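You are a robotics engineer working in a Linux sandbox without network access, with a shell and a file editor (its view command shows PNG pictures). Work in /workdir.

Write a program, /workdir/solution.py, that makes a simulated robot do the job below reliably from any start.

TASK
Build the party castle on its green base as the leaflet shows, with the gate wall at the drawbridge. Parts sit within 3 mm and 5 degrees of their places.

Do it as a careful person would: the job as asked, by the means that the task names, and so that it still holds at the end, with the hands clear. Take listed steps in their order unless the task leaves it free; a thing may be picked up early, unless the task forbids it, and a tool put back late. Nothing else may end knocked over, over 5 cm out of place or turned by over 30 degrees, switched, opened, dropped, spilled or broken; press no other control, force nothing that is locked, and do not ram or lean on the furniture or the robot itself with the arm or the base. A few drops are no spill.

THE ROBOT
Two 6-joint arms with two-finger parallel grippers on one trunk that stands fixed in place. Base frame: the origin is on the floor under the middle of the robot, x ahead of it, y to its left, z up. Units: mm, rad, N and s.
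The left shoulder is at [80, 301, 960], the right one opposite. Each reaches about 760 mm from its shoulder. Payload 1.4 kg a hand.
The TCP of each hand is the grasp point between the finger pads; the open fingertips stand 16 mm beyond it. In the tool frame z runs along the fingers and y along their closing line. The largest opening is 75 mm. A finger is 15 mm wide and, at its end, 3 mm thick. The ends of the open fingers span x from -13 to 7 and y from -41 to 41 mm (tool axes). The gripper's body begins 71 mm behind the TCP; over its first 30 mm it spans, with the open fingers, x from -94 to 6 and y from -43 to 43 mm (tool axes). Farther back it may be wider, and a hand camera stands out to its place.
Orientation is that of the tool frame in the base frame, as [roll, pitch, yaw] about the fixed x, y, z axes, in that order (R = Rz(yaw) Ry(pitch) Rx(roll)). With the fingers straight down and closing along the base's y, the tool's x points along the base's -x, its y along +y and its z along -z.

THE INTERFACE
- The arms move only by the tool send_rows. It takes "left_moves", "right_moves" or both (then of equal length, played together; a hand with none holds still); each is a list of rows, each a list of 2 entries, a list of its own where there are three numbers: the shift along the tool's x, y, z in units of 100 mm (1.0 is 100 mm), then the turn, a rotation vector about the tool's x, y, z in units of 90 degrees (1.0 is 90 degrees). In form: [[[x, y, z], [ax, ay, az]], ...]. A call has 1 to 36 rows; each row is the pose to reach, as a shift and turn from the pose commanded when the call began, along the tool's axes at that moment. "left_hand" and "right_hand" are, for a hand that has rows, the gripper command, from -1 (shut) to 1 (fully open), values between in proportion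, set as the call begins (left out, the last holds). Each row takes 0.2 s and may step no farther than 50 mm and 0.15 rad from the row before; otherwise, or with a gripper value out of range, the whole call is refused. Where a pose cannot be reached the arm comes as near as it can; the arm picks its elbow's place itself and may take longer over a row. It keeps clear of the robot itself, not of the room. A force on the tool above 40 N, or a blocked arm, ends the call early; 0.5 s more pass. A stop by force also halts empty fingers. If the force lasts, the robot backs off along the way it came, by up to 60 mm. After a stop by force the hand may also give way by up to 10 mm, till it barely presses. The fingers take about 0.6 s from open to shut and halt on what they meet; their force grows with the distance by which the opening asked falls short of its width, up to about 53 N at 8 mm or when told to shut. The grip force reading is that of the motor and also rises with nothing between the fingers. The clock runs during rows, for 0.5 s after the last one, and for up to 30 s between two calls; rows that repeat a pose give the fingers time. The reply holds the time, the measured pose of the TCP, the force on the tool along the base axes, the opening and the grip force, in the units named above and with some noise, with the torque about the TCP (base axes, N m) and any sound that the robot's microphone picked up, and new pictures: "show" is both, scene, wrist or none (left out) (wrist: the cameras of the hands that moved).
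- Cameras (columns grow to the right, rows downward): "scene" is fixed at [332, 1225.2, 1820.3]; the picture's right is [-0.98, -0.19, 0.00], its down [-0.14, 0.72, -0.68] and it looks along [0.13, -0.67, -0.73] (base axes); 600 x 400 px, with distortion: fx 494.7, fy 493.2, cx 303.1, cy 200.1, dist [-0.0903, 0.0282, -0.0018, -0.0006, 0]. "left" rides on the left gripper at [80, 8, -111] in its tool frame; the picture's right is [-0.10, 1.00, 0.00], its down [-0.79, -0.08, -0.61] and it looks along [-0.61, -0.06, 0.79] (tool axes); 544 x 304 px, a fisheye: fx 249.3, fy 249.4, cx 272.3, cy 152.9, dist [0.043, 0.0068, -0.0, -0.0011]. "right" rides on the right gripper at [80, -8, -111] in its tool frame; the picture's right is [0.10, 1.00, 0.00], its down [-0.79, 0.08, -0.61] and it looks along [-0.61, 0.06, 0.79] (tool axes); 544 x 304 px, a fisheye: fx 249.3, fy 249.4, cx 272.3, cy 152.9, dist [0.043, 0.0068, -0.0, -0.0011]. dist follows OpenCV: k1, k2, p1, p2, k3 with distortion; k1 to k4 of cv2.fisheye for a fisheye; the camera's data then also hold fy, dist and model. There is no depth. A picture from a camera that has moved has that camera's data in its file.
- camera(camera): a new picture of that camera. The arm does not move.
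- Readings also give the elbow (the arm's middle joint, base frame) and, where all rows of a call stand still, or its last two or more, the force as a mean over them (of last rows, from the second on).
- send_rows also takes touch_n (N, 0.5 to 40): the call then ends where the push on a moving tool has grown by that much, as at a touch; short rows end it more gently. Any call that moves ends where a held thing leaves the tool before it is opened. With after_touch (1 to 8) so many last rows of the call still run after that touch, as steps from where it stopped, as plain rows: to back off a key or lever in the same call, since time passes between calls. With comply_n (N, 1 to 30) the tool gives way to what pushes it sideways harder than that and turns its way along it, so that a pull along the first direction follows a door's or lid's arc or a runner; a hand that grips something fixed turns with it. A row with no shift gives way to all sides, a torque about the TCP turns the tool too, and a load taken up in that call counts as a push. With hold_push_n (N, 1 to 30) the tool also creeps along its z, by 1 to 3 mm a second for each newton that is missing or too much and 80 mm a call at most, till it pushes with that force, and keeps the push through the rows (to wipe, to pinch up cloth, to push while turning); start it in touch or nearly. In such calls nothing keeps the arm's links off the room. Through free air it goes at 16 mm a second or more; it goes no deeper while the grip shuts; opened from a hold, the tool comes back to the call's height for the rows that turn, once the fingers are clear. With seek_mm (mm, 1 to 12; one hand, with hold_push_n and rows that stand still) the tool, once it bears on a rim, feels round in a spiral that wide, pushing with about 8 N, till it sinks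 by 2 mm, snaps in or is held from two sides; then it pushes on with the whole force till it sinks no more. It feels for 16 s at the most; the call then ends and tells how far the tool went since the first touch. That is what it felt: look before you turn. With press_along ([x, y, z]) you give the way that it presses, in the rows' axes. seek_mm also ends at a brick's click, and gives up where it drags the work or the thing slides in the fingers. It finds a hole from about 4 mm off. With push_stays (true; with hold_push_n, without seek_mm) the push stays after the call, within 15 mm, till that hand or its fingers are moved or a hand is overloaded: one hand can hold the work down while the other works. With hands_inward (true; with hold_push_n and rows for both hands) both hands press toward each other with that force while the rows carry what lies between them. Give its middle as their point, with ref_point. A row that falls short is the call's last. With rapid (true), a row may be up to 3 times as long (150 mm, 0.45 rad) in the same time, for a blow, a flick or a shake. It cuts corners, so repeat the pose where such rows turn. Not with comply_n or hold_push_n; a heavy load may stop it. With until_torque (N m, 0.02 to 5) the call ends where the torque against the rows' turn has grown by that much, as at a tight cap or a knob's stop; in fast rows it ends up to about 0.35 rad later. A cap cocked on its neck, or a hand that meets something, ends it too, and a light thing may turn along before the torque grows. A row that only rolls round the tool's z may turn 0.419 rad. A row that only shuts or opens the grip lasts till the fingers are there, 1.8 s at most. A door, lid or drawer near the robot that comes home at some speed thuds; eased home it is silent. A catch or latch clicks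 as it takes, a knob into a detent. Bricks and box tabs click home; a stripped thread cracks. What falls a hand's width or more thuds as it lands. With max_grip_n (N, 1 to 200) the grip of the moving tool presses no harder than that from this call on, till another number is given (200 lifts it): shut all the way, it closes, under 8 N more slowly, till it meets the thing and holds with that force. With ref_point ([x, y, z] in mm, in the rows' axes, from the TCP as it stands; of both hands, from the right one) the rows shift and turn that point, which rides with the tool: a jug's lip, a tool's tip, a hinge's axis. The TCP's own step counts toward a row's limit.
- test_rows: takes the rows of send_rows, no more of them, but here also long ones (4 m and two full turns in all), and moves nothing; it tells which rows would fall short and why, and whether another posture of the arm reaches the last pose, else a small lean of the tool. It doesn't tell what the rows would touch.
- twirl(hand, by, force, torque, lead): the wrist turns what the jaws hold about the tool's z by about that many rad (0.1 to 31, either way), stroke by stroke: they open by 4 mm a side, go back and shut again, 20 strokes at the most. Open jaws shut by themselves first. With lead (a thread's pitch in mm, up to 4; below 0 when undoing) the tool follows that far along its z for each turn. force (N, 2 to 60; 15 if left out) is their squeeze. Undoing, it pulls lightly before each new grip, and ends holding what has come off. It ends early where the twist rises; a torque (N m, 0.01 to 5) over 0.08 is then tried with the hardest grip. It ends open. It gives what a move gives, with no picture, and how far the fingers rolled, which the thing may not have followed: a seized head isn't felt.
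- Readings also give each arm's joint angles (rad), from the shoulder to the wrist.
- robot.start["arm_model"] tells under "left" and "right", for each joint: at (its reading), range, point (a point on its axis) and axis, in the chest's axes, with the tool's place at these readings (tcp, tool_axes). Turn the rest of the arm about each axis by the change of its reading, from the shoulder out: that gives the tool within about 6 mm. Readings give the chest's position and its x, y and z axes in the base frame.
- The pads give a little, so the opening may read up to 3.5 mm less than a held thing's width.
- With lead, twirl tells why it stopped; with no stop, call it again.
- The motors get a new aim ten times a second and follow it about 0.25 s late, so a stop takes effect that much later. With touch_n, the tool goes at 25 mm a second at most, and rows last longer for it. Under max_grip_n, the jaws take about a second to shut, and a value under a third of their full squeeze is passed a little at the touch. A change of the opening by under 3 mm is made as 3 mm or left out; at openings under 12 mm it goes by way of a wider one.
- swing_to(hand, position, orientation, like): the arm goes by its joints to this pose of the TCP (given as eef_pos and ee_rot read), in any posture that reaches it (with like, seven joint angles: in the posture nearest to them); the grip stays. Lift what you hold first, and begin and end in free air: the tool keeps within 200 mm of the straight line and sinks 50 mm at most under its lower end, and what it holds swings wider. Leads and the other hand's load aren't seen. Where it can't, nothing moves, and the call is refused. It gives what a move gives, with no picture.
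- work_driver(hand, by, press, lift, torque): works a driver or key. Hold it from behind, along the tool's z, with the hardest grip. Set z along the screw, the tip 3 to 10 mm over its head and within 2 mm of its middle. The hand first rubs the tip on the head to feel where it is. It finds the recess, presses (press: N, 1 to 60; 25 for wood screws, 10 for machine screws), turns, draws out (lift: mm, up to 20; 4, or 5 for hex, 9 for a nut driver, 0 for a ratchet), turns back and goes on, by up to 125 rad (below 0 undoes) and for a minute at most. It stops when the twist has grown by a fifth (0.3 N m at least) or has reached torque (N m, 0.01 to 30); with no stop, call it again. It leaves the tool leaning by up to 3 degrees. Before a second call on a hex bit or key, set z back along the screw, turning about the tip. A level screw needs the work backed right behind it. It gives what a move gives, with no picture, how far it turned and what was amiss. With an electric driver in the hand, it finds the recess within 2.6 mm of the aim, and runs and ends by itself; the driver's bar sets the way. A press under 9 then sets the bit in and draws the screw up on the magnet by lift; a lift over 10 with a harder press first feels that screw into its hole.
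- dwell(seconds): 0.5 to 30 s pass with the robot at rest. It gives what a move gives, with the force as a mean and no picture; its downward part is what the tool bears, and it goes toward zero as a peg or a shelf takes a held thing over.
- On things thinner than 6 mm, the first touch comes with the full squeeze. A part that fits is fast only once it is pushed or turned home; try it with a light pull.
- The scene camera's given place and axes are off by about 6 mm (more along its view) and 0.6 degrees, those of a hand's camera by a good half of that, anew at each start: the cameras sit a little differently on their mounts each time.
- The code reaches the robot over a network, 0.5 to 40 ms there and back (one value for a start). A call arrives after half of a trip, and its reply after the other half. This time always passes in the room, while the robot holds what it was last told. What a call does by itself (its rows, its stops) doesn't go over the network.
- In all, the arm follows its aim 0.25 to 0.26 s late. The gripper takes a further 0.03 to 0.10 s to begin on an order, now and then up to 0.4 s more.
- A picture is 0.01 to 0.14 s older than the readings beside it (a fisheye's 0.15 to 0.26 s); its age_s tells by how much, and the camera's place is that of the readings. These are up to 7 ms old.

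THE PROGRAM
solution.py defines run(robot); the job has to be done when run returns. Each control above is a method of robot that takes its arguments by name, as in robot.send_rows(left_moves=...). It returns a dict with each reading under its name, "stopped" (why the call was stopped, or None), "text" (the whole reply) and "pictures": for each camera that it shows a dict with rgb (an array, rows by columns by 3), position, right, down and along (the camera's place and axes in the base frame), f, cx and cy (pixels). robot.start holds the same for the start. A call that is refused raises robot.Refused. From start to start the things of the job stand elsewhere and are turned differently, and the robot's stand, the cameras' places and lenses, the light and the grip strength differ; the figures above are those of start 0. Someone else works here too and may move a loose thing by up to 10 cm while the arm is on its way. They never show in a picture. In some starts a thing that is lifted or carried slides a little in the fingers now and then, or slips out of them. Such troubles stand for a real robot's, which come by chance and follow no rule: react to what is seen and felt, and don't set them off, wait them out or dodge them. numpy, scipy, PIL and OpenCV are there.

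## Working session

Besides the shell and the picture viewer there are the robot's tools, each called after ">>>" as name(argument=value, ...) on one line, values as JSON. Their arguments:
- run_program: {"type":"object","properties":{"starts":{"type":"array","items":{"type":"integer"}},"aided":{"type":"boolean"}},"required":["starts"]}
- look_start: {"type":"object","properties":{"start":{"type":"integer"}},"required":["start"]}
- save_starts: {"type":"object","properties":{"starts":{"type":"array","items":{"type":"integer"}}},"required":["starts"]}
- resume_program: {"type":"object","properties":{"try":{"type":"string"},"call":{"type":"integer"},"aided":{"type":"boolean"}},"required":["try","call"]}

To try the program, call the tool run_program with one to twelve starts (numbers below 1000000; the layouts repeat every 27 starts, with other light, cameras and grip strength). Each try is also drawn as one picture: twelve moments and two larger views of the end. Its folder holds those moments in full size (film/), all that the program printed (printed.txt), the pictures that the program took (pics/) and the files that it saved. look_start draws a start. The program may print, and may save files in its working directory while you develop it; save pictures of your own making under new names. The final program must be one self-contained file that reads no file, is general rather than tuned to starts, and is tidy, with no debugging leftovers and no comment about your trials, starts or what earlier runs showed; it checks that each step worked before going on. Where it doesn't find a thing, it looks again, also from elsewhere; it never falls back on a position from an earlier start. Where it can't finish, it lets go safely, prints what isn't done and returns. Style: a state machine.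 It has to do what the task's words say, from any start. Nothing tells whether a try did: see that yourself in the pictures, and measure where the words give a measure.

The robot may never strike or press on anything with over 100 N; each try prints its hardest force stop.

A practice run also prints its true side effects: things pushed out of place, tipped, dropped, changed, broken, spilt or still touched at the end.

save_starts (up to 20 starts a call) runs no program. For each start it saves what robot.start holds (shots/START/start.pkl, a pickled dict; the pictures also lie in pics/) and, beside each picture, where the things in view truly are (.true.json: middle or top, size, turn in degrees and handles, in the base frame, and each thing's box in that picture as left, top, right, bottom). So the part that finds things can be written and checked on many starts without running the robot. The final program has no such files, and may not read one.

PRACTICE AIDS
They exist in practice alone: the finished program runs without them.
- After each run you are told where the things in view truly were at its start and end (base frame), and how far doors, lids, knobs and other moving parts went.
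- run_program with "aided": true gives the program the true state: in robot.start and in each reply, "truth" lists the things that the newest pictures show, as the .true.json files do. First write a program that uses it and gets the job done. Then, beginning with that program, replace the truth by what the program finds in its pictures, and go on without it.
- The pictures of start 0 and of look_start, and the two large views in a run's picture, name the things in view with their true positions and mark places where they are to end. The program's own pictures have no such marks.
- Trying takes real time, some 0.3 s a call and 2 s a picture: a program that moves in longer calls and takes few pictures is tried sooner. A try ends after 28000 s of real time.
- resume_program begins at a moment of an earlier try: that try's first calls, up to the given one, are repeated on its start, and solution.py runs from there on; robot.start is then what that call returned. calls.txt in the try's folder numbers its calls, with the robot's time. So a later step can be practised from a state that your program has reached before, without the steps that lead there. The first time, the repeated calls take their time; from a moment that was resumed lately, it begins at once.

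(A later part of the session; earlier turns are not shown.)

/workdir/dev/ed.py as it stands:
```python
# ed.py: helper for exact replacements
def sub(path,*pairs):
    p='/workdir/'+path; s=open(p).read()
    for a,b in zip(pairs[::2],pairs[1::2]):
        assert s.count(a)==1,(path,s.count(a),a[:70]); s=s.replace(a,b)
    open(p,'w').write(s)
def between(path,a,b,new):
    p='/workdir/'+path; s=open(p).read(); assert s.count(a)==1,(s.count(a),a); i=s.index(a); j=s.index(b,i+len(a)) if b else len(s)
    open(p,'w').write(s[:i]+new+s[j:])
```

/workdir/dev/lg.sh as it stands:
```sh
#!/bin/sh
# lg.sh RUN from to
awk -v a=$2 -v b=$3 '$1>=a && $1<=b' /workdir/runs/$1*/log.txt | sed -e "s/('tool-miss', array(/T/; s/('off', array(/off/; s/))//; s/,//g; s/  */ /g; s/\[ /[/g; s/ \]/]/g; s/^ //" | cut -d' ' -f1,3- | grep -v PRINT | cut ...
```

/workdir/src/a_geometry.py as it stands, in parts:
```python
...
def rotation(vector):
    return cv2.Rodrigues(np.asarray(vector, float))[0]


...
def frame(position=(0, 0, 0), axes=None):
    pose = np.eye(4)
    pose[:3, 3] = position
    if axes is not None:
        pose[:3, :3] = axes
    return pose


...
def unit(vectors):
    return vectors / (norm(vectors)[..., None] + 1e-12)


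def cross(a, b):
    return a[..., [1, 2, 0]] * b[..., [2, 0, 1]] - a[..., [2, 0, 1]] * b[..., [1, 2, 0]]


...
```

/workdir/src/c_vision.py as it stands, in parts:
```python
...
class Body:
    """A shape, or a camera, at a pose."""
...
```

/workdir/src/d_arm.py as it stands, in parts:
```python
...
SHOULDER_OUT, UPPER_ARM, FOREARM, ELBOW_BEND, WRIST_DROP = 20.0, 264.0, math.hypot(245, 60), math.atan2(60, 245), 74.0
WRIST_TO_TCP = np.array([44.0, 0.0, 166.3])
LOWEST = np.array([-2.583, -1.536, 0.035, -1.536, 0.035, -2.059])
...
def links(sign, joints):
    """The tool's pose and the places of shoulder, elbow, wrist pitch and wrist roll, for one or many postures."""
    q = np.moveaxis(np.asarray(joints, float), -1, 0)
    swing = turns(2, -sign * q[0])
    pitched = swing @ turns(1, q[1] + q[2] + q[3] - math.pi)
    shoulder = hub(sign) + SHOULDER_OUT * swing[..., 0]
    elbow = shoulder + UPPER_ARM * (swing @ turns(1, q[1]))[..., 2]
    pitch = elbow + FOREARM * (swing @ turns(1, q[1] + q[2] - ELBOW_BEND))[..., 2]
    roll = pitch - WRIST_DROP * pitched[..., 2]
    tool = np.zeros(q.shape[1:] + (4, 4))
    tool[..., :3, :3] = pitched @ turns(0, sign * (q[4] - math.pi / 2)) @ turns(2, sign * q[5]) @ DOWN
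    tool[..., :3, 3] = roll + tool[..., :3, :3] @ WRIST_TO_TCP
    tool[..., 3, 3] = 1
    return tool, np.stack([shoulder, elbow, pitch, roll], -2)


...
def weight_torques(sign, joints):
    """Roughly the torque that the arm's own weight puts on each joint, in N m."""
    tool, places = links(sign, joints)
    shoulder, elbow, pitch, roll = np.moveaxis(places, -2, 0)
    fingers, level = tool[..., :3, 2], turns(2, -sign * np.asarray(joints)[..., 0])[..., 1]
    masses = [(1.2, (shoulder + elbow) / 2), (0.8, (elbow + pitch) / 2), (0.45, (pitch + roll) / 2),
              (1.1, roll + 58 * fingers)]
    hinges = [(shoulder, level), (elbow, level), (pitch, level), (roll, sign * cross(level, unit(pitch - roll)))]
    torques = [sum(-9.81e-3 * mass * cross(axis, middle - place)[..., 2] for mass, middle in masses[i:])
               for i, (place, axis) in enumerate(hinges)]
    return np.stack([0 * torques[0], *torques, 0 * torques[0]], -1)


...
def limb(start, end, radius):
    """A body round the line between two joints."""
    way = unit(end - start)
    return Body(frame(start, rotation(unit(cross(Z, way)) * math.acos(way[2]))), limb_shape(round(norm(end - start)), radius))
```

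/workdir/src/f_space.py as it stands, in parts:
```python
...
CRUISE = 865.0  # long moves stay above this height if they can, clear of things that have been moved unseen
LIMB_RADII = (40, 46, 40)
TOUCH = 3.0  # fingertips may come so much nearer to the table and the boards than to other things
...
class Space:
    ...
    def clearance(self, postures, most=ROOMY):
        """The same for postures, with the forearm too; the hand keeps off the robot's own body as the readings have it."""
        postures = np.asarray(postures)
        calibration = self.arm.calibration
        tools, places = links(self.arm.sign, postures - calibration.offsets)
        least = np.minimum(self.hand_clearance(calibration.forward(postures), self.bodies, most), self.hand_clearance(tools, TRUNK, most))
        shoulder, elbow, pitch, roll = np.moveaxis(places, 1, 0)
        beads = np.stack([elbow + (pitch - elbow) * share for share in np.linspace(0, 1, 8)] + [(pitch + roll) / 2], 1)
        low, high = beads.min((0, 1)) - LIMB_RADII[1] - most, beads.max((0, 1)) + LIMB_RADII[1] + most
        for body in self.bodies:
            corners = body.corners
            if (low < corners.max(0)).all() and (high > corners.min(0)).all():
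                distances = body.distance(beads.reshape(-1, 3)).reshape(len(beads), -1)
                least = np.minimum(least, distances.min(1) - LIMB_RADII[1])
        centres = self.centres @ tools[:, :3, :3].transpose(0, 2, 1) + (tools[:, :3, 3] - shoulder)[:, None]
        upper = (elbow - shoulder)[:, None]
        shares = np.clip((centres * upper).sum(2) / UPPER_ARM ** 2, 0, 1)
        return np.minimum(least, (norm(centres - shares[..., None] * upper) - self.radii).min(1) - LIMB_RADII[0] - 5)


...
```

```bash
cd /workdir && python3 - <<'EOF'
exec(open('dev/ed.py').read())
sub('src/d_arm.py',
 '''"""The tool's pose and the places of shoulder, elbow, wrist pitch and wrist roll, for one or many postures."""''',
 '''"""The tool's pose and the places of shoulder, elbow, wrist pitch, wrist roll and its motor, for one or many postures."""''',
 'np.stack([shoulder, elbow, pitch, roll], -2)','np.stack([shoulder, elbow, pitch, roll, roll + MOTOR_OUT * pitched[..., 0]], -2)',
 'WRIST_TO_TCP = np.array([44.0, 0.0, 166.3])','WRIST_TO_TCP, MOTOR_OUT = np.array([44.0, 0.0, 166.3]), 68.0',
 'shoulder, elbow, pitch, roll = np.moveaxis(places, -2, 0)','shoulder, elbow, pitch, roll, _ = np.moveaxis(places, -2, 0)',
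 'return Body(frame(start, rotation(unit(cross(Z, way)) * math.acos(way[2])))','return Body(frame(start, rotation(unit(cross(Z, way) + 1e-9 * X) * math.acos(way[2])))')
sub('src/f_space.py','LIMB_RADII = (40, 46, 40)','LIMB_RADII = (40, 46, 42, 42)',
 'shoulder, elbow, pitch, roll = np.moveaxis(places, 1, 0)','shoulder, elbow, pitch, roll, motor = np.moveaxis(places, 1, 0)',
 '+ [(pitch + roll) / 2], 1)','+ [(pitch + roll) / 2, motor], 1)')
EOF
grep -n "links(" src/*.py | cut -c1-120; dev/lg.sh 026_start16 345 416; cat runs/026_start3/printed.txt | tail -3 | cut -c1-300; ls runs/026_start3 | grep -v ck_ | tr '\n' ' '
```

```text
src/d_arm.py:34:def links(sign, joints):
src/d_arm.py:51:    return links(sign, joints)[0]
src/d_arm.py:81:    tool, places = links(sign, joints)
src/f_space.py:79:        tools, places = links(self.arm.sign, postures - calibration.offsets)
src/g_driver.py:55:        places = apply(self.calibration.root, links(self.sign, joints)[1])
346 confirm wall True [-0.2 0. 0.4 0. 0. 0.1] 73:116/96:112/71:109/65:105 T[1. -0.6 0.2 -0.3 -0.1 -0.4]
347 grip 0 -> 5.4 F [1. -1. 2.4]
349 grip 0 -> 5.4 F [-2.6 -0.3 -3.]
350 hold [-0.4 -0.3 0.9 0.5 0.3 0.1] 42:75 5.4
350 CARRY
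352 hold [0.1 -0.1 1. 1.1 -0.2 -0.] 49:75 5.4
353 POST_OBSERVER
356 LINE_UP
357 shake_to F [-1.2 -0.7 0.1]
359 castle base 61:83/46:65 [0.3 0.2 0.2] part 47:76/69:134 cam 0.9 1.0
359 miss [0.83 -1.45 -1.83 0.16 -0.08] h 11.4 hold [0.4 0. -0.1 -0. 0.1 0.1]
360 shake_to F [-1.4 -1.9 -0.1]
362 castle base 57:80/46:65 [0. 0.2 -0.] part 54:76/65:133 cam 1.6 1.3
362 miss [1.11 -0.04 0.33 0.01 -0.03] h 14.1 hold [0.1 0.1 0.4 -0.1 -0.3 0.1]
363 shake [5 6]
365 castle base 60:80/47:66 [-0.1 0.1 0.1] part 51:75/69:134 cam 1.5 1.1
365 miss [0.39 0.19 0.35 0.18 -0.35] h 14.0 hold [0.3 -0. 0.4 0. -0.2 0.1]
366 dip F [-0.6 -1.3 1.2]
368 castle base 61:81/5:5 [0.2 -0. -0.] part 31:68/59:124 cam 0.5 0.9 off [-0.7 -0.8 86. -0.8 0.5 -0.1]
368 PUSH_HOME
371 castle base 36:55/6:6 [0. 0.1 0.1] part 0:0/7:31 cam 1.4 1.3 off [-0.8 -1.7 -2.7 -1.5 0.2 -0.1]
372 grip 24.0 -> 24.3 F [0. -0.7 2.]
373 CHECK_PLACE
375 castle base 60:79/29:36 [1.6 -0.3 -0.] part 34:41/29:52 cam 2.0 0.9 off [-4. 0.3 -3.6 0.6 2.9 -0.4]
375 TROUBLE the back wall is not home
375 RECOVER
375 CHOOSE
375 -> back wall [282 21 775] right pinch [0. 0. 49.] tilt 15 in part 15 skew 0 open 32.0 rest None cpu 4
375 APPROACH
380 GRASP
380 confirm wall None [0. 0. 0. 0. 0. 0.] 0:24 T[16.1 -58.5 144.6 -15.2 -9.9 4.3]
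382 confirm wall True [-4.4 2.3 4.1 0.6 3.1 0.] 45:55/82:102 T[-0.1 -8.8 51.1 -0.8 -3.4 -0.]
384 confirm wall True [-0. 1.3 -1.8 -0.3 -0.2 0.4] 45:54/77:96/33:46 T[1.7 -2.7 23.3 0.6 -0.4 -0.2]
386 confirm wall None [0. 0. 0. 0. 0. 0.] 46:55/66:89/28:44/16:31 T[0.4 -0.1 0.9 0.3 -0.1 -0.]
387 grip 0 -> 5.4 F [0.7 -1.7 2.1]
389 grip 0 -> 5.4 F [-0.9 -0.2 -2.8]
390 hold [-0. -0.6 1.7 1.2 -0.3 -0.5] 46:73 5.4
390 CARRY
391 hold [0. -0.4 1.2 0.4 -0. 0.1] 46:73 5.4
392 POST_OBSERVER
395 LINE_UP
396 shake_to F [-0.3 0.6 1.]
398 castle base 57:83/47:66 [-0.6 0.2 -0.] part 45:73/117:129 cam 1.2 0.3
398 miss [1.72 -1.14 -0.6 0.02 0.72] h 12.8 hold [1.8 0.1 -2. -0.1 -0.6 -0.]
399 shake [5 6]
401 castle base 58:88/47:67 [-0.3 -0. 0.] part 46:73/119:129 cam 0.7 0.2
401 miss [-0.2 -0.13 -0.32 0.39 0.14] h 12.8 hold [1.6 0.3 -2.3 -0.2 -0.8 -0.1]
402 dip F [-2.4 -3.2 0.2]
404 castle base 54:83/6:7 [-0.2 0.1 -0.] part 38:68/112:122 cam 0.5 0.2 off [-1.1 -1.4 85.5 -1.4 0.9 0.2]
404 PUSH_HOME
407 castle base 44:65/6:9 [0.3 0.2 -0.1] part 0:3/23:29 cam 0.3 1.0 off [-1.1 -0.4 0.9 0. -0.5 0.6]
408 grip 24.0 -> 24.3 F [0.6 0.1 -0.1]
409 CHECK_PLACE
411 castle base 63:90/28:35 [1.3 -0.3 -0.] part 76:93/45:51 cam 1.7 1.2 off [-3.5 0.2 0.4 0.7 2.8 -0.4]
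411 TROUBLE the back wall is not home
411 RECOVER
411 CHOOSE
411 -> back wall [283 21 779] left pinch [0. 0. 49.] tilt 23 in part 23 skew 0 open 32.0 rest None cpu 4
411 APPROACH
416 GRASP
416 confirm wall True [-6.3 2.3 -0.1 2.6 4. 0.1] 95:108 T[80.3 28.1 159.1 6.2 -33.1 2.]
12 placed
calls.txt end.pkl film film.png fits.pkl log.txt pics printed.txt reach_457.pkl solution.py 
```

```bash
cd /workdir && python3 dev/ov.py 026_start16 410 411 -s 2 -n 1; cat dev/ov.py
```

```text
# ov.py RUN call [call...] [-c crop] : overlays of the fits made on the pictures of these calls
import sys,pickle,glob,cv2,numpy as np
a=sys.argv[1:]; crop=0; cols=2; sc=1.5
for k in('-c','-n','-s'):
    if k in a:
        i=a.index(k); v=float(a[i+1]); del a[i:i+2]
        if k=='-c': crop=int(v)
        elif k=='-n': cols=int(v)
        else: sc=v
r=glob.glob('/workdir/runs/'+a[0]+'*')[0]; F=pickle.load(open(r+'/fits.pkl','rb')); ims=[]
import os
pics=sorted((p for p in glob.glob(r+'/pics/*.png') if not os.path.basename(p).startswith('000_')),key=lambda p:int(os.path.basename(p).split('_')[0]))
calls=[int(l.split()[0]) for l in open(r+'/calls.txt') if l.split()[-1]=='camera']; M=dict(zip(calls[::-1],pics[::-1]))
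for n in map(int,a[1:]):
    p=[M[n]] if n in M else []
    if not p: print('no picture',n); continue
    im=cv2.resize(cv2.imread(p[0]),None,fx=sc,fy=sc,interpolation=cv2.INTER_CUBIC); f=[x for x in F if x[1]==n]; c=np.array(im.shape[1::-1])/2
    if f:
        P=f[-1][3]; c=(np.median(P[:,:2],0)+.5)*sc
        for u,v,e in P:
            x,y=int(round((u+.5)*sc-.5)),int(round((v+.5)*sc-.5)); im[max(y,0):max(y+1+(sc>2),0),max(x,0):max(x+1+(sc>2),0)]=(0,0,255) if np.isnan(e) else (0,255,255) if abs(e)>1 else (255,255,0)
    if crop: im=cv2.getRectSubPix(im,(crop,crop),(int(c[0]),int(c[1])))
    im=im[::-1,::-1].copy(); cv2.putText(im,f'{n} {f[-1][0] if f else ""}',(3,14),0,.5,(0,255,255),1); ims.append(im)
while len(ims)%cols: ims.append(0*ims[0])
cv2.imwrite('/workdir/viz/a.png',np.vstack([np.hstack(ims[i:i+cols]) for i in range(0,len(ims),cols)]))
```

View /workdir/viz/a.png

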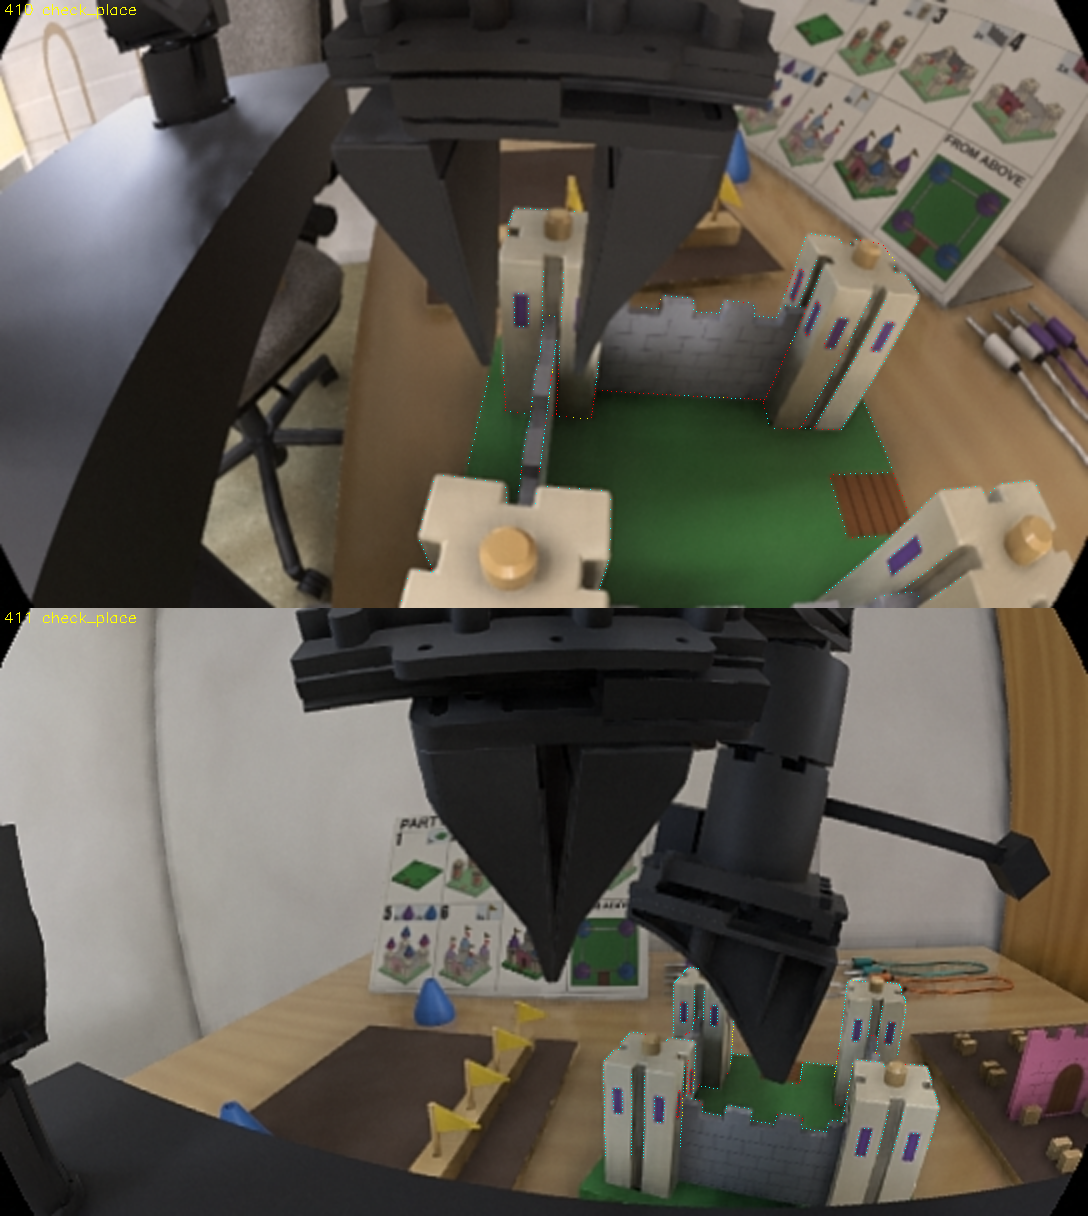

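```bash
cd /workdir && dev/lg.sh 026_start23 740 782; dev/lg.sh 026_start3 690 700
```

```text
741 castle base 0:0/21:21 [0.2 0.3 -0.] part 11:26/48:48 cam 1.4 3.2 off [0.1 -0.6 -1.2 0.5 -0.3 0.3]
742 grip 23.0 -> 23.0 F [3.4 -0.3 2.8]
743 CHECK_PLACE
745 castle base 0:0/21:21 [-0. -0. -0.1] part 34:66/92:92 cam 2.0 4.1 off [-0.1 -0.1 -1.1 2.9 2.1 0.5]
745 CHOOSE
745 -> front left flag [332 268 768] left pinch [2. 0. 50.] tilt 17 in part 23 skew 0 open 29.0 rest None cpu 1
745 APPROACH
750 GRASP
750 confirm flag True [1.7 -0.4 1.8 -0.9 -1. -0.6] 75:96 T[82.2 26.6 142.7 6.5 -20.5 -7.5]
752 confirm flag True [-0.5 1.6 2.5 0.5 1.2 0.3] 75:98/85:104 T[-1.8 6.1 51.4 -0.3 -0.4 -0.6]
754 confirm flag True [-0.1 1.6 0.3 0.1 0.2 0.1] 73:96/81:102/55:81 T[-1. 0.3 19.5 -0.2 -0.1 -0.4]
756 confirm flag True [-0.3 -1.6 -2.4 -0.1 0. -0.1] 74:96/82:101/56:79/59:74 T[-0.3 1.7 1.2 0.2 0.1 0.3]
762 trim F [5.3 0.2 -1.]
763 grip 0 -> 3.9 F [4. -1.2 0.1]
765 grip 0 -> 3.9 F [-0.1 -0.8 -3.8]
766 hold [0.3 -0.9 3. -1.3 0. -0.1] 37:46 3.9
766 CARRY
768 hold [-0.3 1.2 1.8 -2.2 -0.3 -0.2] 50:51 3.9
769 POST_OBSERVER
772 LINE_UP
773 shake_to F [-1.1 1.6 0.1]
775 SLID [2. -4.7 -8.2 5.1 1.9 -1.1] 38:48/82:90 3.9
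775 castle base 33:43/97:109 [0.9 -0.1 0.2] part 40:46/82:89 cam 1.5 1.9
775 miss [2.54 -5.32 4.58 0.61 -1.82] h 7.3 hold [-4.6 0.1 3.9 0.6 2. 1.8]
776 shake_to F [-0.7 -0.5 -1.6]
778 castle base 32:39/97:109 [0.6 0. 0.1] part 46:46/89:95 cam 1.1 1.5
778 miss [-2.48 2.52 2.03 -0.58 -1.96] h 10.0 hold [-4.5 0.4 2.8 0.1 2.9 4.1]
779 shake [4 6]
781 castle base 31:37/97:109 [0.2 0.1 0.] part 44:45/87:95 cam 1.6 2.1
781 miss [0.11 -0.27 1.26 -0.91 -2.88] h 10.8 hold [-4.5 0.4 3. 0.8 2.7 5.3]
782 dip F [-3.1 2.1 0.]
691 castle base 13:14/3:3 [-0.2 -0.2 -0.] part 36:40/77:87 cam 1.3 2.9 off [0.2 -0.3 13.3 -0.6 0.8 1.5]
691 PUSH_HOME
694 castle base 16:19/3:3 [-0.2 0.3 0.1] part 19:19/58:67 cam 1.0 2.5 off [1.2 -0.4 -2.1 0. -0.8 0.3]
695 grip 23.0 -> 23.0 F [6.1 -2.2 1.5]
696 CHECK_PLACE
698 castle base 7:9/4:4 [-0.3 0.1 -0.] part 67:98/78:90 cam 1.5 2.7 off [0.8 -0.5 -2.6 0.3 0.5 3.4]
698 TROUBLE the back right flag is not home
698 RECOVER
698 CHOOSE
698 -> front left flag [394 313 770] left pinch [2. 0. 50.] tilt 15 in part 15 skew 0 open 29.0 rest None cpu 1
698 APPROACH
```

```bash
cd /workdir && python3 dev/ov.py 026_start23 771 772 774 775 778 779 -s 4 -c 400 -n 3
```

```text
no picture 771
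no picture 779
```

View /workdir/viz/a.png

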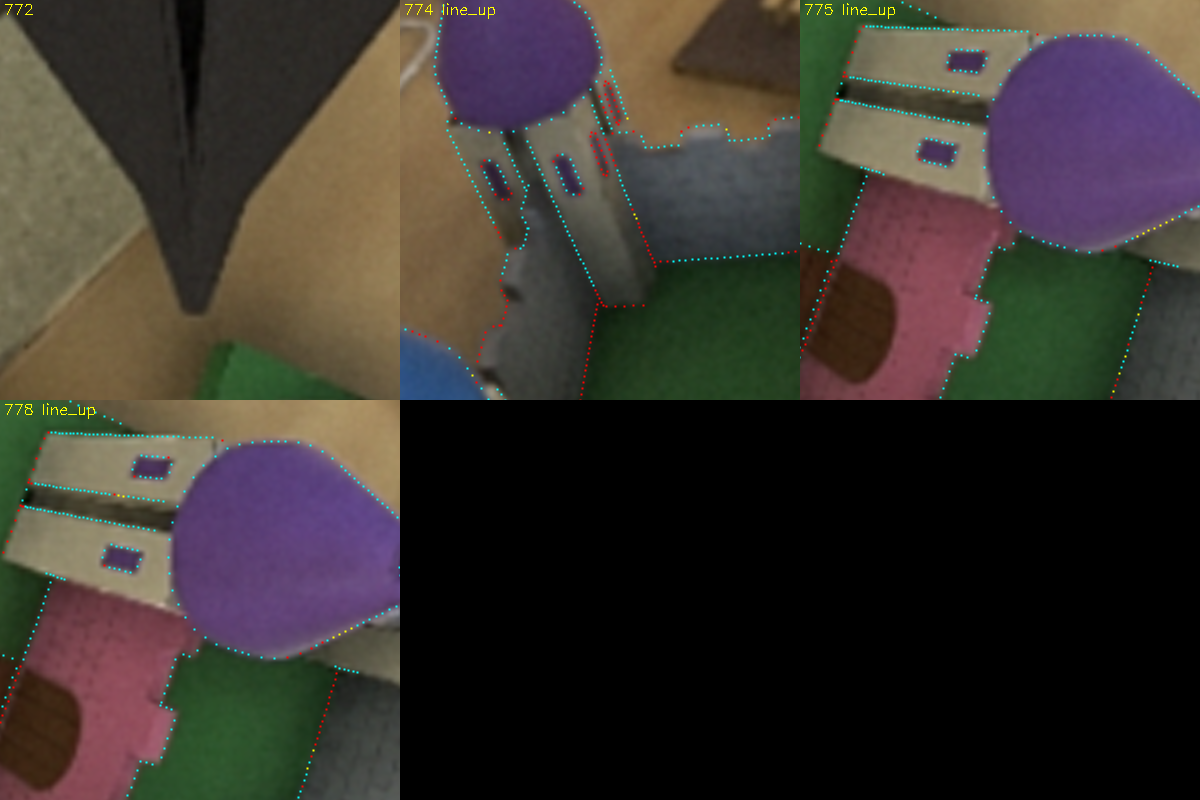

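```bash
cd /workdir && dev/lg.sh 026_start2 603 720 200 | grep -v "shake\|miss\| dip" | cut -c1-190
```

```text
607 GRASP
607 confirm purple roof True [-1.3 0.9 0.3 -0.3 1.3 -0.8] 86:94 T[23.9 6. 208.5 -1.4 -37.8 -1.4]
609 confirm purple roof True [-1.2 -1. -0.6 -0.3 -0.9 0.4] 81:94/47:71 T[22.9 13.3 52.6 0.1 0. -0.2]
611 confirm purple roof True [-1.3 2.1 -1.6 0.4 -0.3 -1.] 82:94/47:68/38:62 T[6.1 3.7 19.8 -0.4 0.2 0.7]
613 confirm purple roof None [0. 0. 0. 0. 0. 0.] 35:94/6:70/3:64/3:62 T[2. -3.6 6.4 -1. -0.4 0.2]
615 trim F [-6.5 7.9 2.6]
616 grip 0 -> 52.4 F [-5.4 8.4 2.5]
617 TROUBLE stopped in row 6 (left hand): the held thing left the tool; the commanded pose is now the measured one
617 RECOVER
617 TAKE_STOCK
629 CHOOSE
629 -> front right roof [228 258 763] left pinch [0. 0. 10.7] tilt 15 in part 30 skew 0 open 75.0 rest None cpu 1
629 APPROACH
634 GRASP
634 confirm blue roof True [1.7 -1. -4.3 -1.5 -3.8 -0.4] 36:58 T[45.5 -61.3 174.4 -15.6 8.7 30.6]
636 confirm blue roof None [0. 0. 0. 0. 0. 0.] 25:60/1:52 T[1.6 0.8 53.3 -0.3 0.9 0.5]
638 confirm blue roof None [0. 0. 0. 0. 0. 0.] 25:60/2:52/0:52 T[-0. 1.3 18.8 0.1 0.5 0.1]
640 confirm blue roof None [0. 0. 0. 0. 0. 0.] 36:55/8:52/4:52/3:52 T[-2.3 0.6 -1.2 0.1 0.4 0.3]
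644 trim F [4.2 1.2 -3.3]
645 grip 0 -> 52.4 F [1.6 -0.1 0.2]
647 grip 0 -> 52.4 F [0.2 0.4 -3.2]
648 hold [-3.6 0.1 2.3 0.6 2.9 0.] 15:48 52.4
648 CARRY
650 hold [1. 0.8 1. 0.2 -3.6 0.3] 19:48 52.4
651 POST_OBSERVER
654 LINE_UP
657 castle base 54:73/3:20 [0.4 -0.3 0.1] part 18:47/28:69 cam 1.6 1.2
660 SLID [-0.7 -0.9 -5.5 -0.9 -0.8 0.] 14:46/29:74 52.4
660 castle base 56:73/4:20 [0.8 0.2 0.] part 17:46/34:73 cam 2.6 1.3
663 castle base 57:74/5:19 [0.4 0.5 0.1] part 17:45/29:75 cam 1.7 2.2
666 castle base 59:74/5:19 [-0. 0.3 -0.1] part 17:45/39:75 cam 1.3 1.7 off [-1. -0.1 5.9 1. 0.4 12.4]
666 PUSH_HOME
669 castle base 53:68/5:20 [0.2 -0.4 0.1] part 16:45/37:70 cam 1.6 0.9 off [-0.3 -1.2 -0. -1.4 0.7 14.9]
670 grip 72.0 -> 71.6 F [-0.8 -0.1 2.2]
671 CHECK_PLACE
673 castle base 57:84/5:19 [0.4 0.3 -0.] part 32:52/61:84 cam 2.0 1.9 off [0.3 0.1 0.5 -0.5 -0.5 0.1]
673 CHOOSE
673 -> front left roof [213 -232 757] right pinch [0. 0. 10.34] tilt 22 in part 23 skew 0 open 75.0 rest (array([455 -300 739] dtype=int32) 0) cpu 1
673 APPROACH
676 GRASP
678 confirm purple roof True [-0.9 0.2 1.3 -0.2 0.2 -0.] 28:52 T[8.7 0.4 52.2 0.6 0.5 0.3]
680 confirm purple roof True [-0. 0.3 0.4 -0.1 -0.1 0.] 29:52/23:52 T[2.3 -0.1 18.9 -0. 0.5 0.2]
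682 confirm purple roof None [0. 0. 0. 0. 0. 0.] 29:52/21:52/17:52 T[-1.9 -0.7 -0.4 -0.1 0.3 0.]
687 trim F [0.2 0. 1.7]
688 grip 0 -> 52.1 F [0.6 -0.8 1.6]
690 grip 0 -> 52.1 F [3. 0.2 -3.3]
691 hold [0.6 -0.1 0.7 -0.1 -0.5 -0.] 21:46 52.1
691 SET_DOWN
693 hold [0. -0.3 -0.4 -0.4 -0.1 -0.] 30:46 52.1
695 grip 72.0 -> 72.1 F [-0.4 0.9 3.7]
697 confirm purple roof True [-3.1 0.2 1.2 -0.1 -0.2 -0.] 51:52 
697 CHOOSE
697 -> front left roof [451 -299 767] right pinch [0. 0. 10.7] tilt 30 in part 30 skew 0 open 75.0 rest None cpu 0
697 APPROACH
700 GRASP
700 confirm purple roof True [1. -0.3 -0.6 0. -0.1 -0.2] 94:94 T[-47.3 -12.9 158.1 -9.6 7.9 4.5]
702 confirm purple roof True [0.2 0.9 -0.4 0.2 -0.4 -0.1] 94:94/89:94 T[-13.1 -8.5 52.5 -0.4 0.7 -0.]
704 confirm purple roof True [-1.4 -0.1 0. 0.1 -0. -0.9] 94:94/88:94/70:78 T[-4.1 -1.6 18.7 -0.1 0.1 0.8]
706 confirm purple roof True [-0.5 -0.5 -0.3 -0. 0.1 -0.7] 94:94/72:77/71:77/54:64 T[1.5 -0.4 1.7 0.3 -0.4 0.7]
709 trim F [0.8 0.4 2.4]
710 grip 0 -> 52.7 F [-0.9 1.4 2.1]
712 grip 0 -> 52.7 F [0.8 0.1 -2.8]
713 hold [1.7 0.9 -0.8 -1.4 1.7 0.2] 53:67 52.7
713 CARRY
715 hold [-0.5 -0.1 -0.3 -0.7 1.2 0.3] 46:69 52.7
716 POST_OBSERVER
719 LINE_UP
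605 castle base 39:61/82:118 [-0.5 0.2 -0.2] part 65:83/29:34 cam 1.2 0.9
608 castle base 42:60/80:121 [-0.2 -0. 0.] part 63:83/28:35 cam 0.8 0.4
611 castle base 62:79/81:120 [-0.2 0. 0.] part 66:83/28:34 cam 0.7 0.3 off [-0.2 0.3 7.2 -0.4 2.7 90.9]
611 PUSH_HOME
614 castle base 60:88/81:125 [-0. -0.1 -0.] part 74:83/25:34 cam 0.7 0.4 off [-0.2 0.1 1.2 -0.4 -2.2 90.]
615 grip 72.0 -> 72.5 F [2.8 3. 0.9]
616 CHECK_PLACE
618 castle base 48:67/82:122 [-0. 0. 0.] part 82:94/38:52 cam 1.4 0.2 off [-0.2 -0.3 0.6 -0.3 -0. 0.5]
618 CHOOSE
618 -> back left roof [341 340 766] left pinch [0. 0. 9.85] tilt 15 in part 15 skew 0 open 75.0 rest None cpu 0
618 APPROACH
623 GRASP
623 confirm blue roof True [-0.1 0.3 -0.5 0.1 -0.1 -0.9] 76:90 T[57. 66.7 150.7 18.2 -13.4 1.8]
625 confirm blue roof True [2. -1.1 0.1 -0.3 -0.1 -0.6] 80:94/71:94 T[-4. 10.4 53.5 0.9 0.2 0.4]
627 confirm blue roof True [-0.1 -0.2 0.3 -0.1 -0. -0.5] 78:94/74:94/66:94 T[-1.3 4.5 19.8 0. 0.3 0.6]
629 confirm blue roof True [-0.3 0.3 0.2 0.2 -0. 0.2] 80:94/62:88/52:80/44:78 T[-1.4 -0.2 -0.7 -0.1 0.2 0.1]
630 grip 0 -> 52.9 F [-0.4 1.4 1.7]
632 grip 0 -> 52.9 F [-0.8 -0.3 -3.6]
633 hold [0.5 -1.1 -0.1 -0.5 -0.4 -0.2] 58:84 52.9
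633 CARRY
635 hold [0.2 -1.3 -1.5 -0.6 -0.8 -0.2] 46:82 52.9
636 POST_OBSERVER
639 LINE_UP
642 castle base 84:95/119:138 [-0.5 -0.4 0.] part 42:84/28:32 cam 1.5 0.3
645 castle base 76:89/114:138 [-0.4 -0.3 0.] part 46:84/31:33 cam 1.4 0.3
648 castle base 102:111/112:138 [-0.2 -0.5 -0.1] part 47:84/30:32 cam 2.2 1.2 off [-0.2 -0.2 7.5 -2.1 0.9 -1.]
648 PUSH_HOME
651 castle base 98:117/116:138 [-0. -0.4 -0.1] part 49:84/29:32 cam 1.8 1.0 off [-0.7 -0.9 1.2 0.1 0.4 -0.2]
652 grip 72.0 -> 72.0 F [1.1 -0.1 2.9]
653 CHECK_PLACE
655 castle base 93:102/111:138 [0.4 -0.4 -0.] part 72:94/55:55 cam 2.0 0.7 off [-0.7 -0.8 0.6 -1. 0.1 -0.7]
655 CHOOSE
655 -> back right roof [637 -374 757] right pinch [0. 0. 10.91] tilt 38 in part 38 skew 0 open 75.0 rest None cpu 0
655 APPROACH
660 GRASP
660 confirm purple roof True [0.7 -1.2 -3.1 -0.1 0.2 -0.7] 85:94 T[-91.4 30.7 178.9 -4.9 17.7 28.2]
662 confirm purple roof True [-1. -0.9 1.7 0.3 -0.1 0.4] 86:94/87:94 T[-6.3 15.5 53.5 -0.1 -0. -0.4]
664 confirm purple roof True [-1.4 -0.4 -2.8 -0.1 1.1 2.] 85:94/85:94/67:79 T[-4.3 7.5 19.8 -0.1 -0.8 -1.9]
666 confirm purple roof True [1.2 1.2 3.9 -0. -0.5 1.1] 83:94/86:94/70:79/62:78 T[0.1 -0.1 1.3 0.1 0.1 -1.2]
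667 grip 0 -> 52.4 F [-14.5 -0.3 1.9]
669 grip 0 -> 52.4 F [5.3 -0.5 -1.5]
670 hold [-0.2 0.4 0.1 -0.1 -0.2 -0.1] 64:73 52.4
670 CARRY
672 hold [-0.1 0. -0. 0. 0.2 -0.1] 66:73 52.4
673 POST_OBSERVER
676 LINE_UP
679 castle base 9:13/10:13 [-0.5 1. 0.1] part 71:73/24:30 cam 1.6 1.6
682 castle base 7:11/12:13 [-0.4 0.7 0.1] part 67:73/26:30 cam 1.4 1.4
685 castle base 6:10/12:13 [-0.2 0.4 0.1] part 67:73/25:30 cam 0.9 1.5
688 castle base 16:20/13:13 [-0.2 0.3 -0.] part 69:72/27:29 cam 0.5 1.9 off [-0.8 -0.6 6.1 1.3 0.7 105.]
688 PUSH_HOME
691 castle base 15:19/8:13 [0.1 0.2 0.] part 62:70/25:29 cam 0.6 1.5 off [-0.7 -0.7 0.6 0.9 2.6 104.9]
692 grip 72.0 -> 72.2 F [2.9 2.1 2.1]
693 CHECK_PLACE
695 castle base 6:10/12:13 [0.8 0.5 0.] part 78:94/60:63 cam 1.3 3.0 off [-0.4 -0.2 0.6 -0.1 -0.2 1.5]
695 CHOOSE
695 -> back right flag [517 266 768] left pinch [2. 0. 50.] tilt 38 in part 38 skew 0 open 29.0 rest None cpu 1
695 APPROACH
700 GRASP
700 confirm flag True [-0. 2.6 0.8 -0.6 -0.2 1.4] 77:92 T[76.9 47.6 128.8 22.8 -20.6 -3.6]
702 confirm flag True [0. 0.1 0.9 0.9 -0. -0.] 78:94/53:72 T[-1.5 21.3 53. -0.2 0.1 0.1]
704 confirm flag True [1.1 -0.9 -0.4 -0.3 -0.1 0.1] 78:92/52:70/50:72 T[-0.1 7.5 21.8 0.2 -0. -0.3]
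706 confirm flag True [-0.1 -0.3 -0.3 0.1 0.2 0.1] 80:94/53:71/52:72/44:76 T[1.3 1.4 2.8 0.1 -0.6 -0.1]
712 trim F [-1.1 1.6 2.1]
713 grip 0 -> 3.9 F [0.1 1.1 3.1]
715 grip 0 -> 3.9 F [0.3 0.5 -2.7]
716 hold [-0.1 0.3 0.5 -3. 0.3 -0.] 57:65 3.9
716 CARRY
718 hold [-0.4 0.9 0.3 -0.9 0.1 -0.1] 42:67 3.9
719 POST_OBSERVER
```

View /workdir/runs/026_start2/film.png

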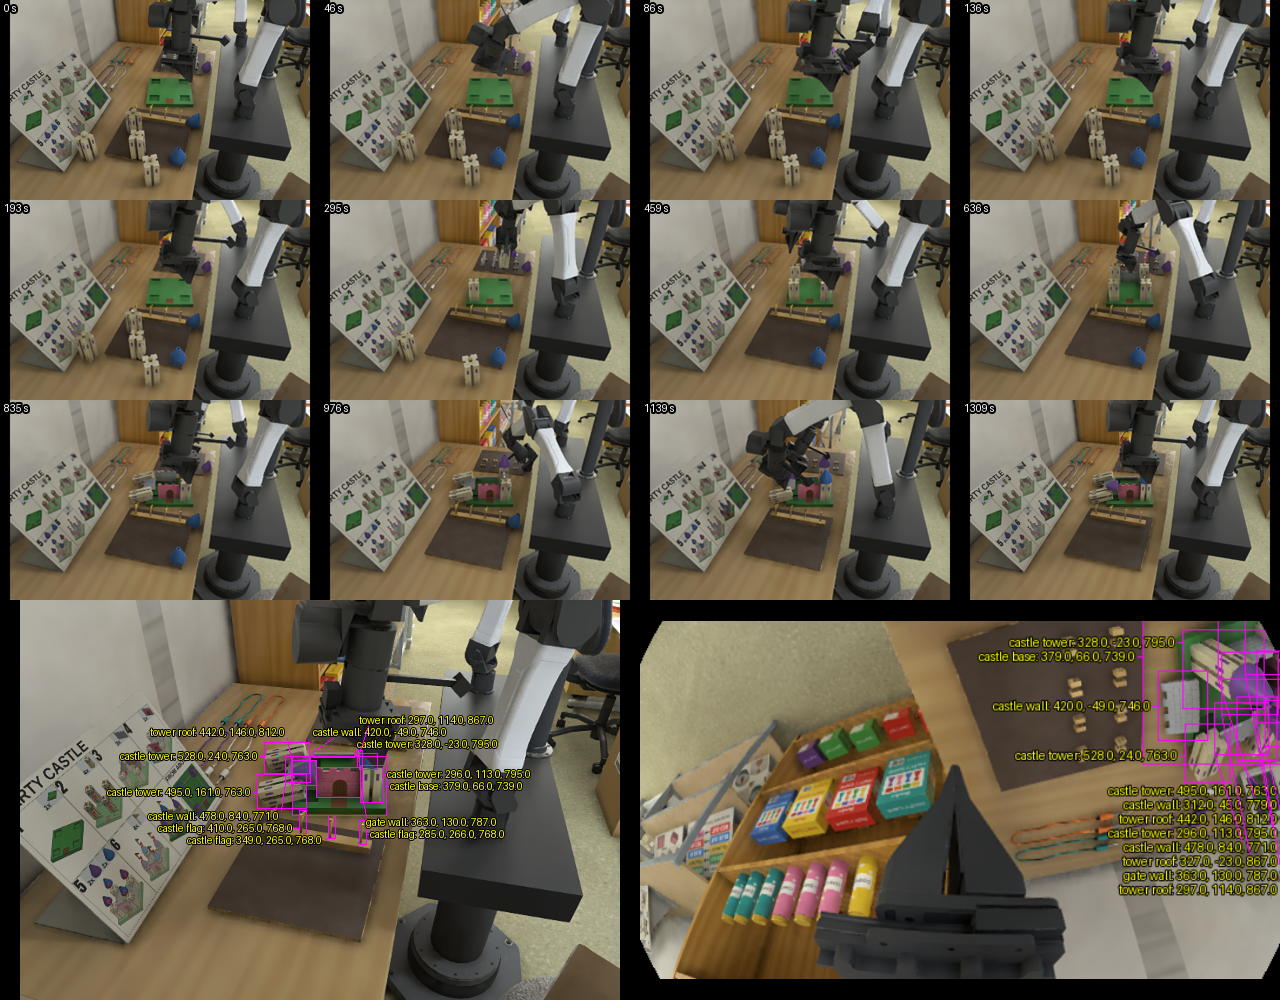

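```bash
cd /workdir && sed -i 's#runs/$1\*/log.txt#runs/$1/log.txt#' dev/lg.sh && sed -i "s#a\[0\]+'\*')#a[0])#" dev/ov.py && dev/lg.sh 026_start2 425 540 200 | cut -c1-150
```

```text
426 confirm wall True [-1.2 3.3 -8.2 -1.1 0.8 -0.2] 89:89/112:127 T[2.2 -16.2 61.3 0.7 -0.8 0.1]
428 confirm wall True [0.1 -1.3 1.1 -0.4 -0.2 -0.1] 89:89/111:126/74:123 T[-1. -3.5 17.4 0.5 0.4 0.]
430 confirm wall True [-0.7 1.1 -0.8 1.2 0.6 -0.2] 85:89/128:143/95:140/72:128 T[-1.1 -0.6 0.6 -1.1 -0.2 -0.1]
431 grip 0 -> 5.4 F [1.2 -0.1 1.5]
433 grip 0 -> 5.4 F [1.1 1. -1.6]
434 SLID [-2.7 -0.9 -19.3 -2.8 -0.8 2.6] 63:108 5.4
434 CARRY
436 hold [-1.5 -0.8 1.5 -1.4 2. 0.1] 58:91 5.4
437 POST_OBSERVER
440 LINE_UP
441 shake_to F [-0.7 -0.9 0.]
443 castle base 61:83/43:53 [-0.7 0.4 -0.] part 47:92/46:148 cam 1.3 1.9
443 miss [-0.45 -0.81 0.25 0.24 0.06] h 12.5 hold [7.3 2.2 16.9 0. 4.2 -2.9]
444 shake [4 6]
446 hold [-1.6 -0.2 2.5 0.6 -2.4 0.4] 50:101/40:144 5.4
446 castle base 61:83/41:53 [-0.1 0.4 0.] part 61:109/39:143 cam 1.3 1.8
446 miss [0.19 0.48 0.5 -0.02 -0.25] h 12.8 hold [7.3 2.2 16.9 0. 4.2 -2.9]
447 dip F [-2. -1.1 1.7]
449 castle base 61:84/43:53 [-0.6 0.4 0.] part 49:80/48:135 cam 1.3 1.9 off [0.2 0.1 85. 7.8 1.7 -179.7]
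449 PUSH_HOME
452 castle base 60:69/3:14 [-0.1 -0.6 0.] part 2:17/12:75 cam 0.9 2.4 off [1.7 0.1 1.6 -2.2 -2.1 179.4]
453 grip 24.0 -> 24.3 F [-0.7 -0.4 0.9]
454 CHECK_PLACE
456 castle base 83:89/1:15 [-0.8 -0.5 0.1] part 50:60/20:85 cam 1.1 3.1 off [1.6 1.6 0.9 2.3 -0.8 -3.]
456 CHOOSE
456 -> gate [348 -209 777] right pinch [0. 0. 52.] tilt 22 in part 23 skew 0 open 32.0 rest None cpu 2
456 APPROACH
461 GRASP
461 confirm gate True [-0.3 0.5 0.2 0.2 -0.3 0.1] 93:108 T[75.5 -22.4 169. -13.4 -24.4 11.4]
463 confirm gate True [0.8 -0.1 -0. 0.1 0.2 0.1] 101:133/130:135 T[-0.7 -11.9 52.6 -0.4 -0.1 -0.1]
465 confirm gate True [-0.4 0.5 0.5 -0. -0. 0.2] 101:132/143:151/111:130 T[-0.6 -4.4 18.2 -0.3 0. -0.1]
467 confirm gate True [-0.3 2.5 -1.4 0.3 0.1 -0.2] 99:132/143:151/108:132/72:118 T[-0.6 -2.1 0.9 -0.5 -0. 0.2]
473 trim F [3.6 2.5 -2.8]
474 grip 0 -> 5.4 F [3. 1.7 -0.2]
476 grip 0 -> 5.4 F [2.1 0.2 -1.9]
477 hold [-0.5 -0.6 0.2 -0.2 -0.1 0.1] 59:80 5.4
477 CARRY
479 hold [-0.2 0. 0.1 -0.1 0.2 0.3] 75:81 5.4
480 POST_OBSERVER
483 LINE_UP
484 shake_to F [-2.5 -1.6 -1.4]
486 castle base 44:54/79:88 [0. 0.4 -0.2] part 78:83/128:133 cam 1.3 1.7
486 miss [-2.43 -2.63 0.24 0.62 -2.3] h 10.2 hold [0.5 0.3 -2.1 0. 0.4 -0.2]
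487 shake_to F [-6. -8.1 -2.6]
489 castle base 46:48/83:91 [-0.2 0.4 0.] part 78:82/126:134 cam 1.7 2.2
489 miss [-1.22 -0.86 0.11 0.56 0.31] h 13.2 hold [0.5 0.4 -2.1 -0.1 0.6 -0.3]
490 shake [4 5 6]
492 castle base 46:48/82:91 [0. 0.1 0.] part 77:82/127:134 cam 1.2 2.1
492 miss [-0.7 -0.94 0.24 0.45 0.01] h 14.5 hold [0.2 0.4 -2.1 -0.1 0.3 -0.3]
493 shake [4]
495 castle base 46:53/83:93 [0.2 0.2 0.1] part 75:82/127:134 cam 2.3 2.1
495 miss [0.48 0.63 0.5 0.52 0.17] h 14.6 hold [0.2 0.6 -0.4 -0.1 0.5 -0.4]
496 shake [4]
498 castle base 46:50/81:90 [-0.3 0.2 -0.] part 77:82/125:134 cam 1.6 1.9
498 miss [0. 0.33 0.54 0.43 0.01] h 14.4 hold [0.4 0.6 -2.2 -0.2 0.4 -0.4]
501 dip F [-4.6 -7.8 -1.]
503 castle base 41:45/76:87 [0.2 -0.3 0.3] part 63:71/99:125 cam 1.7 1.7 off [-0.6 -1.3 79.6 1.4 1.6 179.3]
503 PUSH_HOME
506 castle base 5:6/76:87 [0.7 -0.6 0.3] part 0:1/42:60 cam 1.4 2.5 off [0.8 0.5 0.6 0.8 1.3 -178.5]
507 grip 24.0 -> 24.3 F [-0.2 -1.2 1.7]
508 CHECK_PLACE
510 castle base 12:18/78:90 [0.9 -0. -0.2] part 58:65/67:83 cam 3.4 0.6 off [-0.4 0.6 0.2 -0.1 0.5 0.3]
510 CHOOSE
510 -> back right roof [326 -358 766] right pinch [0. 0. 9.85] tilt 15 in part 15 skew 0 open 75.0 rest None cpu 1
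510 APPROACH
515 GRASP
515 confirm purple roof True [0.2 -0.1 0.6 0.2 0. -0.2] 57:60 T[44.2 -26.5 193.5 -19.6 -8.5 25.2]
517 confirm purple roof True [0.7 0.4 -0.3 -0.1 -0.3 -0.6] 57:60/94:94 T[-7.9 -4.7 54.1 0.1 0.6 0.7]
519 confirm purple roof True [0. 0.4 -0.3 0.1 -0.1 -0.3] 57:60/94:94/92:94 T[-4.2 -0.6 18.7 -0.1 0.5 0.2]
521 confirm purple roof True [0. 0.1 -0.5 0.1 -0. -0.6] 57:60/94:94/92:94/87:94 T[-2.4 -0.1 -0.9 -0.1 0.4 0.5]
523 trim F [-3.7 0.2 1.5]
524 grip 0 -> 51.3 F [-0.9 -1. 0.7]
526 grip 0 -> 51.3 F [-0.5 0.7 -1.9]
527 hold [0.1 0.1 -0.4 -0.2 0.5 -0.1] 58:82 51.3
527 CARRY
529 hold [-0. 0.1 0.1 0.2 -0.5 -0.1] 75:82 51.3
530 POST_OBSERVER
533 LINE_UP
534 shake_to F [-2. -3.1 -0.2]
536 castle base 83:107/95:109 [-0.3 -0.1 -0.2] part 53:82/27:38 cam 1.1 1.2
536 miss [-1.02 -1.31 -0.69 2.84 0.18] h 14.3 hold [-0.7 0.1 0.4 0.3 2.5 0.4]
537 shake [1 4 5]
539 castle base 74:96/90:107 [-0.1 -0.1 -0.] part 58:82/29:39 cam 1.1 1.3
539 miss [-0.05 -0.03 -0.57 -0.95 0.52] h 15.1 hold [-1.1 0.2 -0.1 -0. -0.3 0.5]
540 dip F [-0.9 -2.5 1.6]
```

```bash
cd /workdir && python3 dev/ov.py 026_start2 445 446 448 449 451 452 455 456 -s 1.25 -n 2
```

```text
(no output)
```

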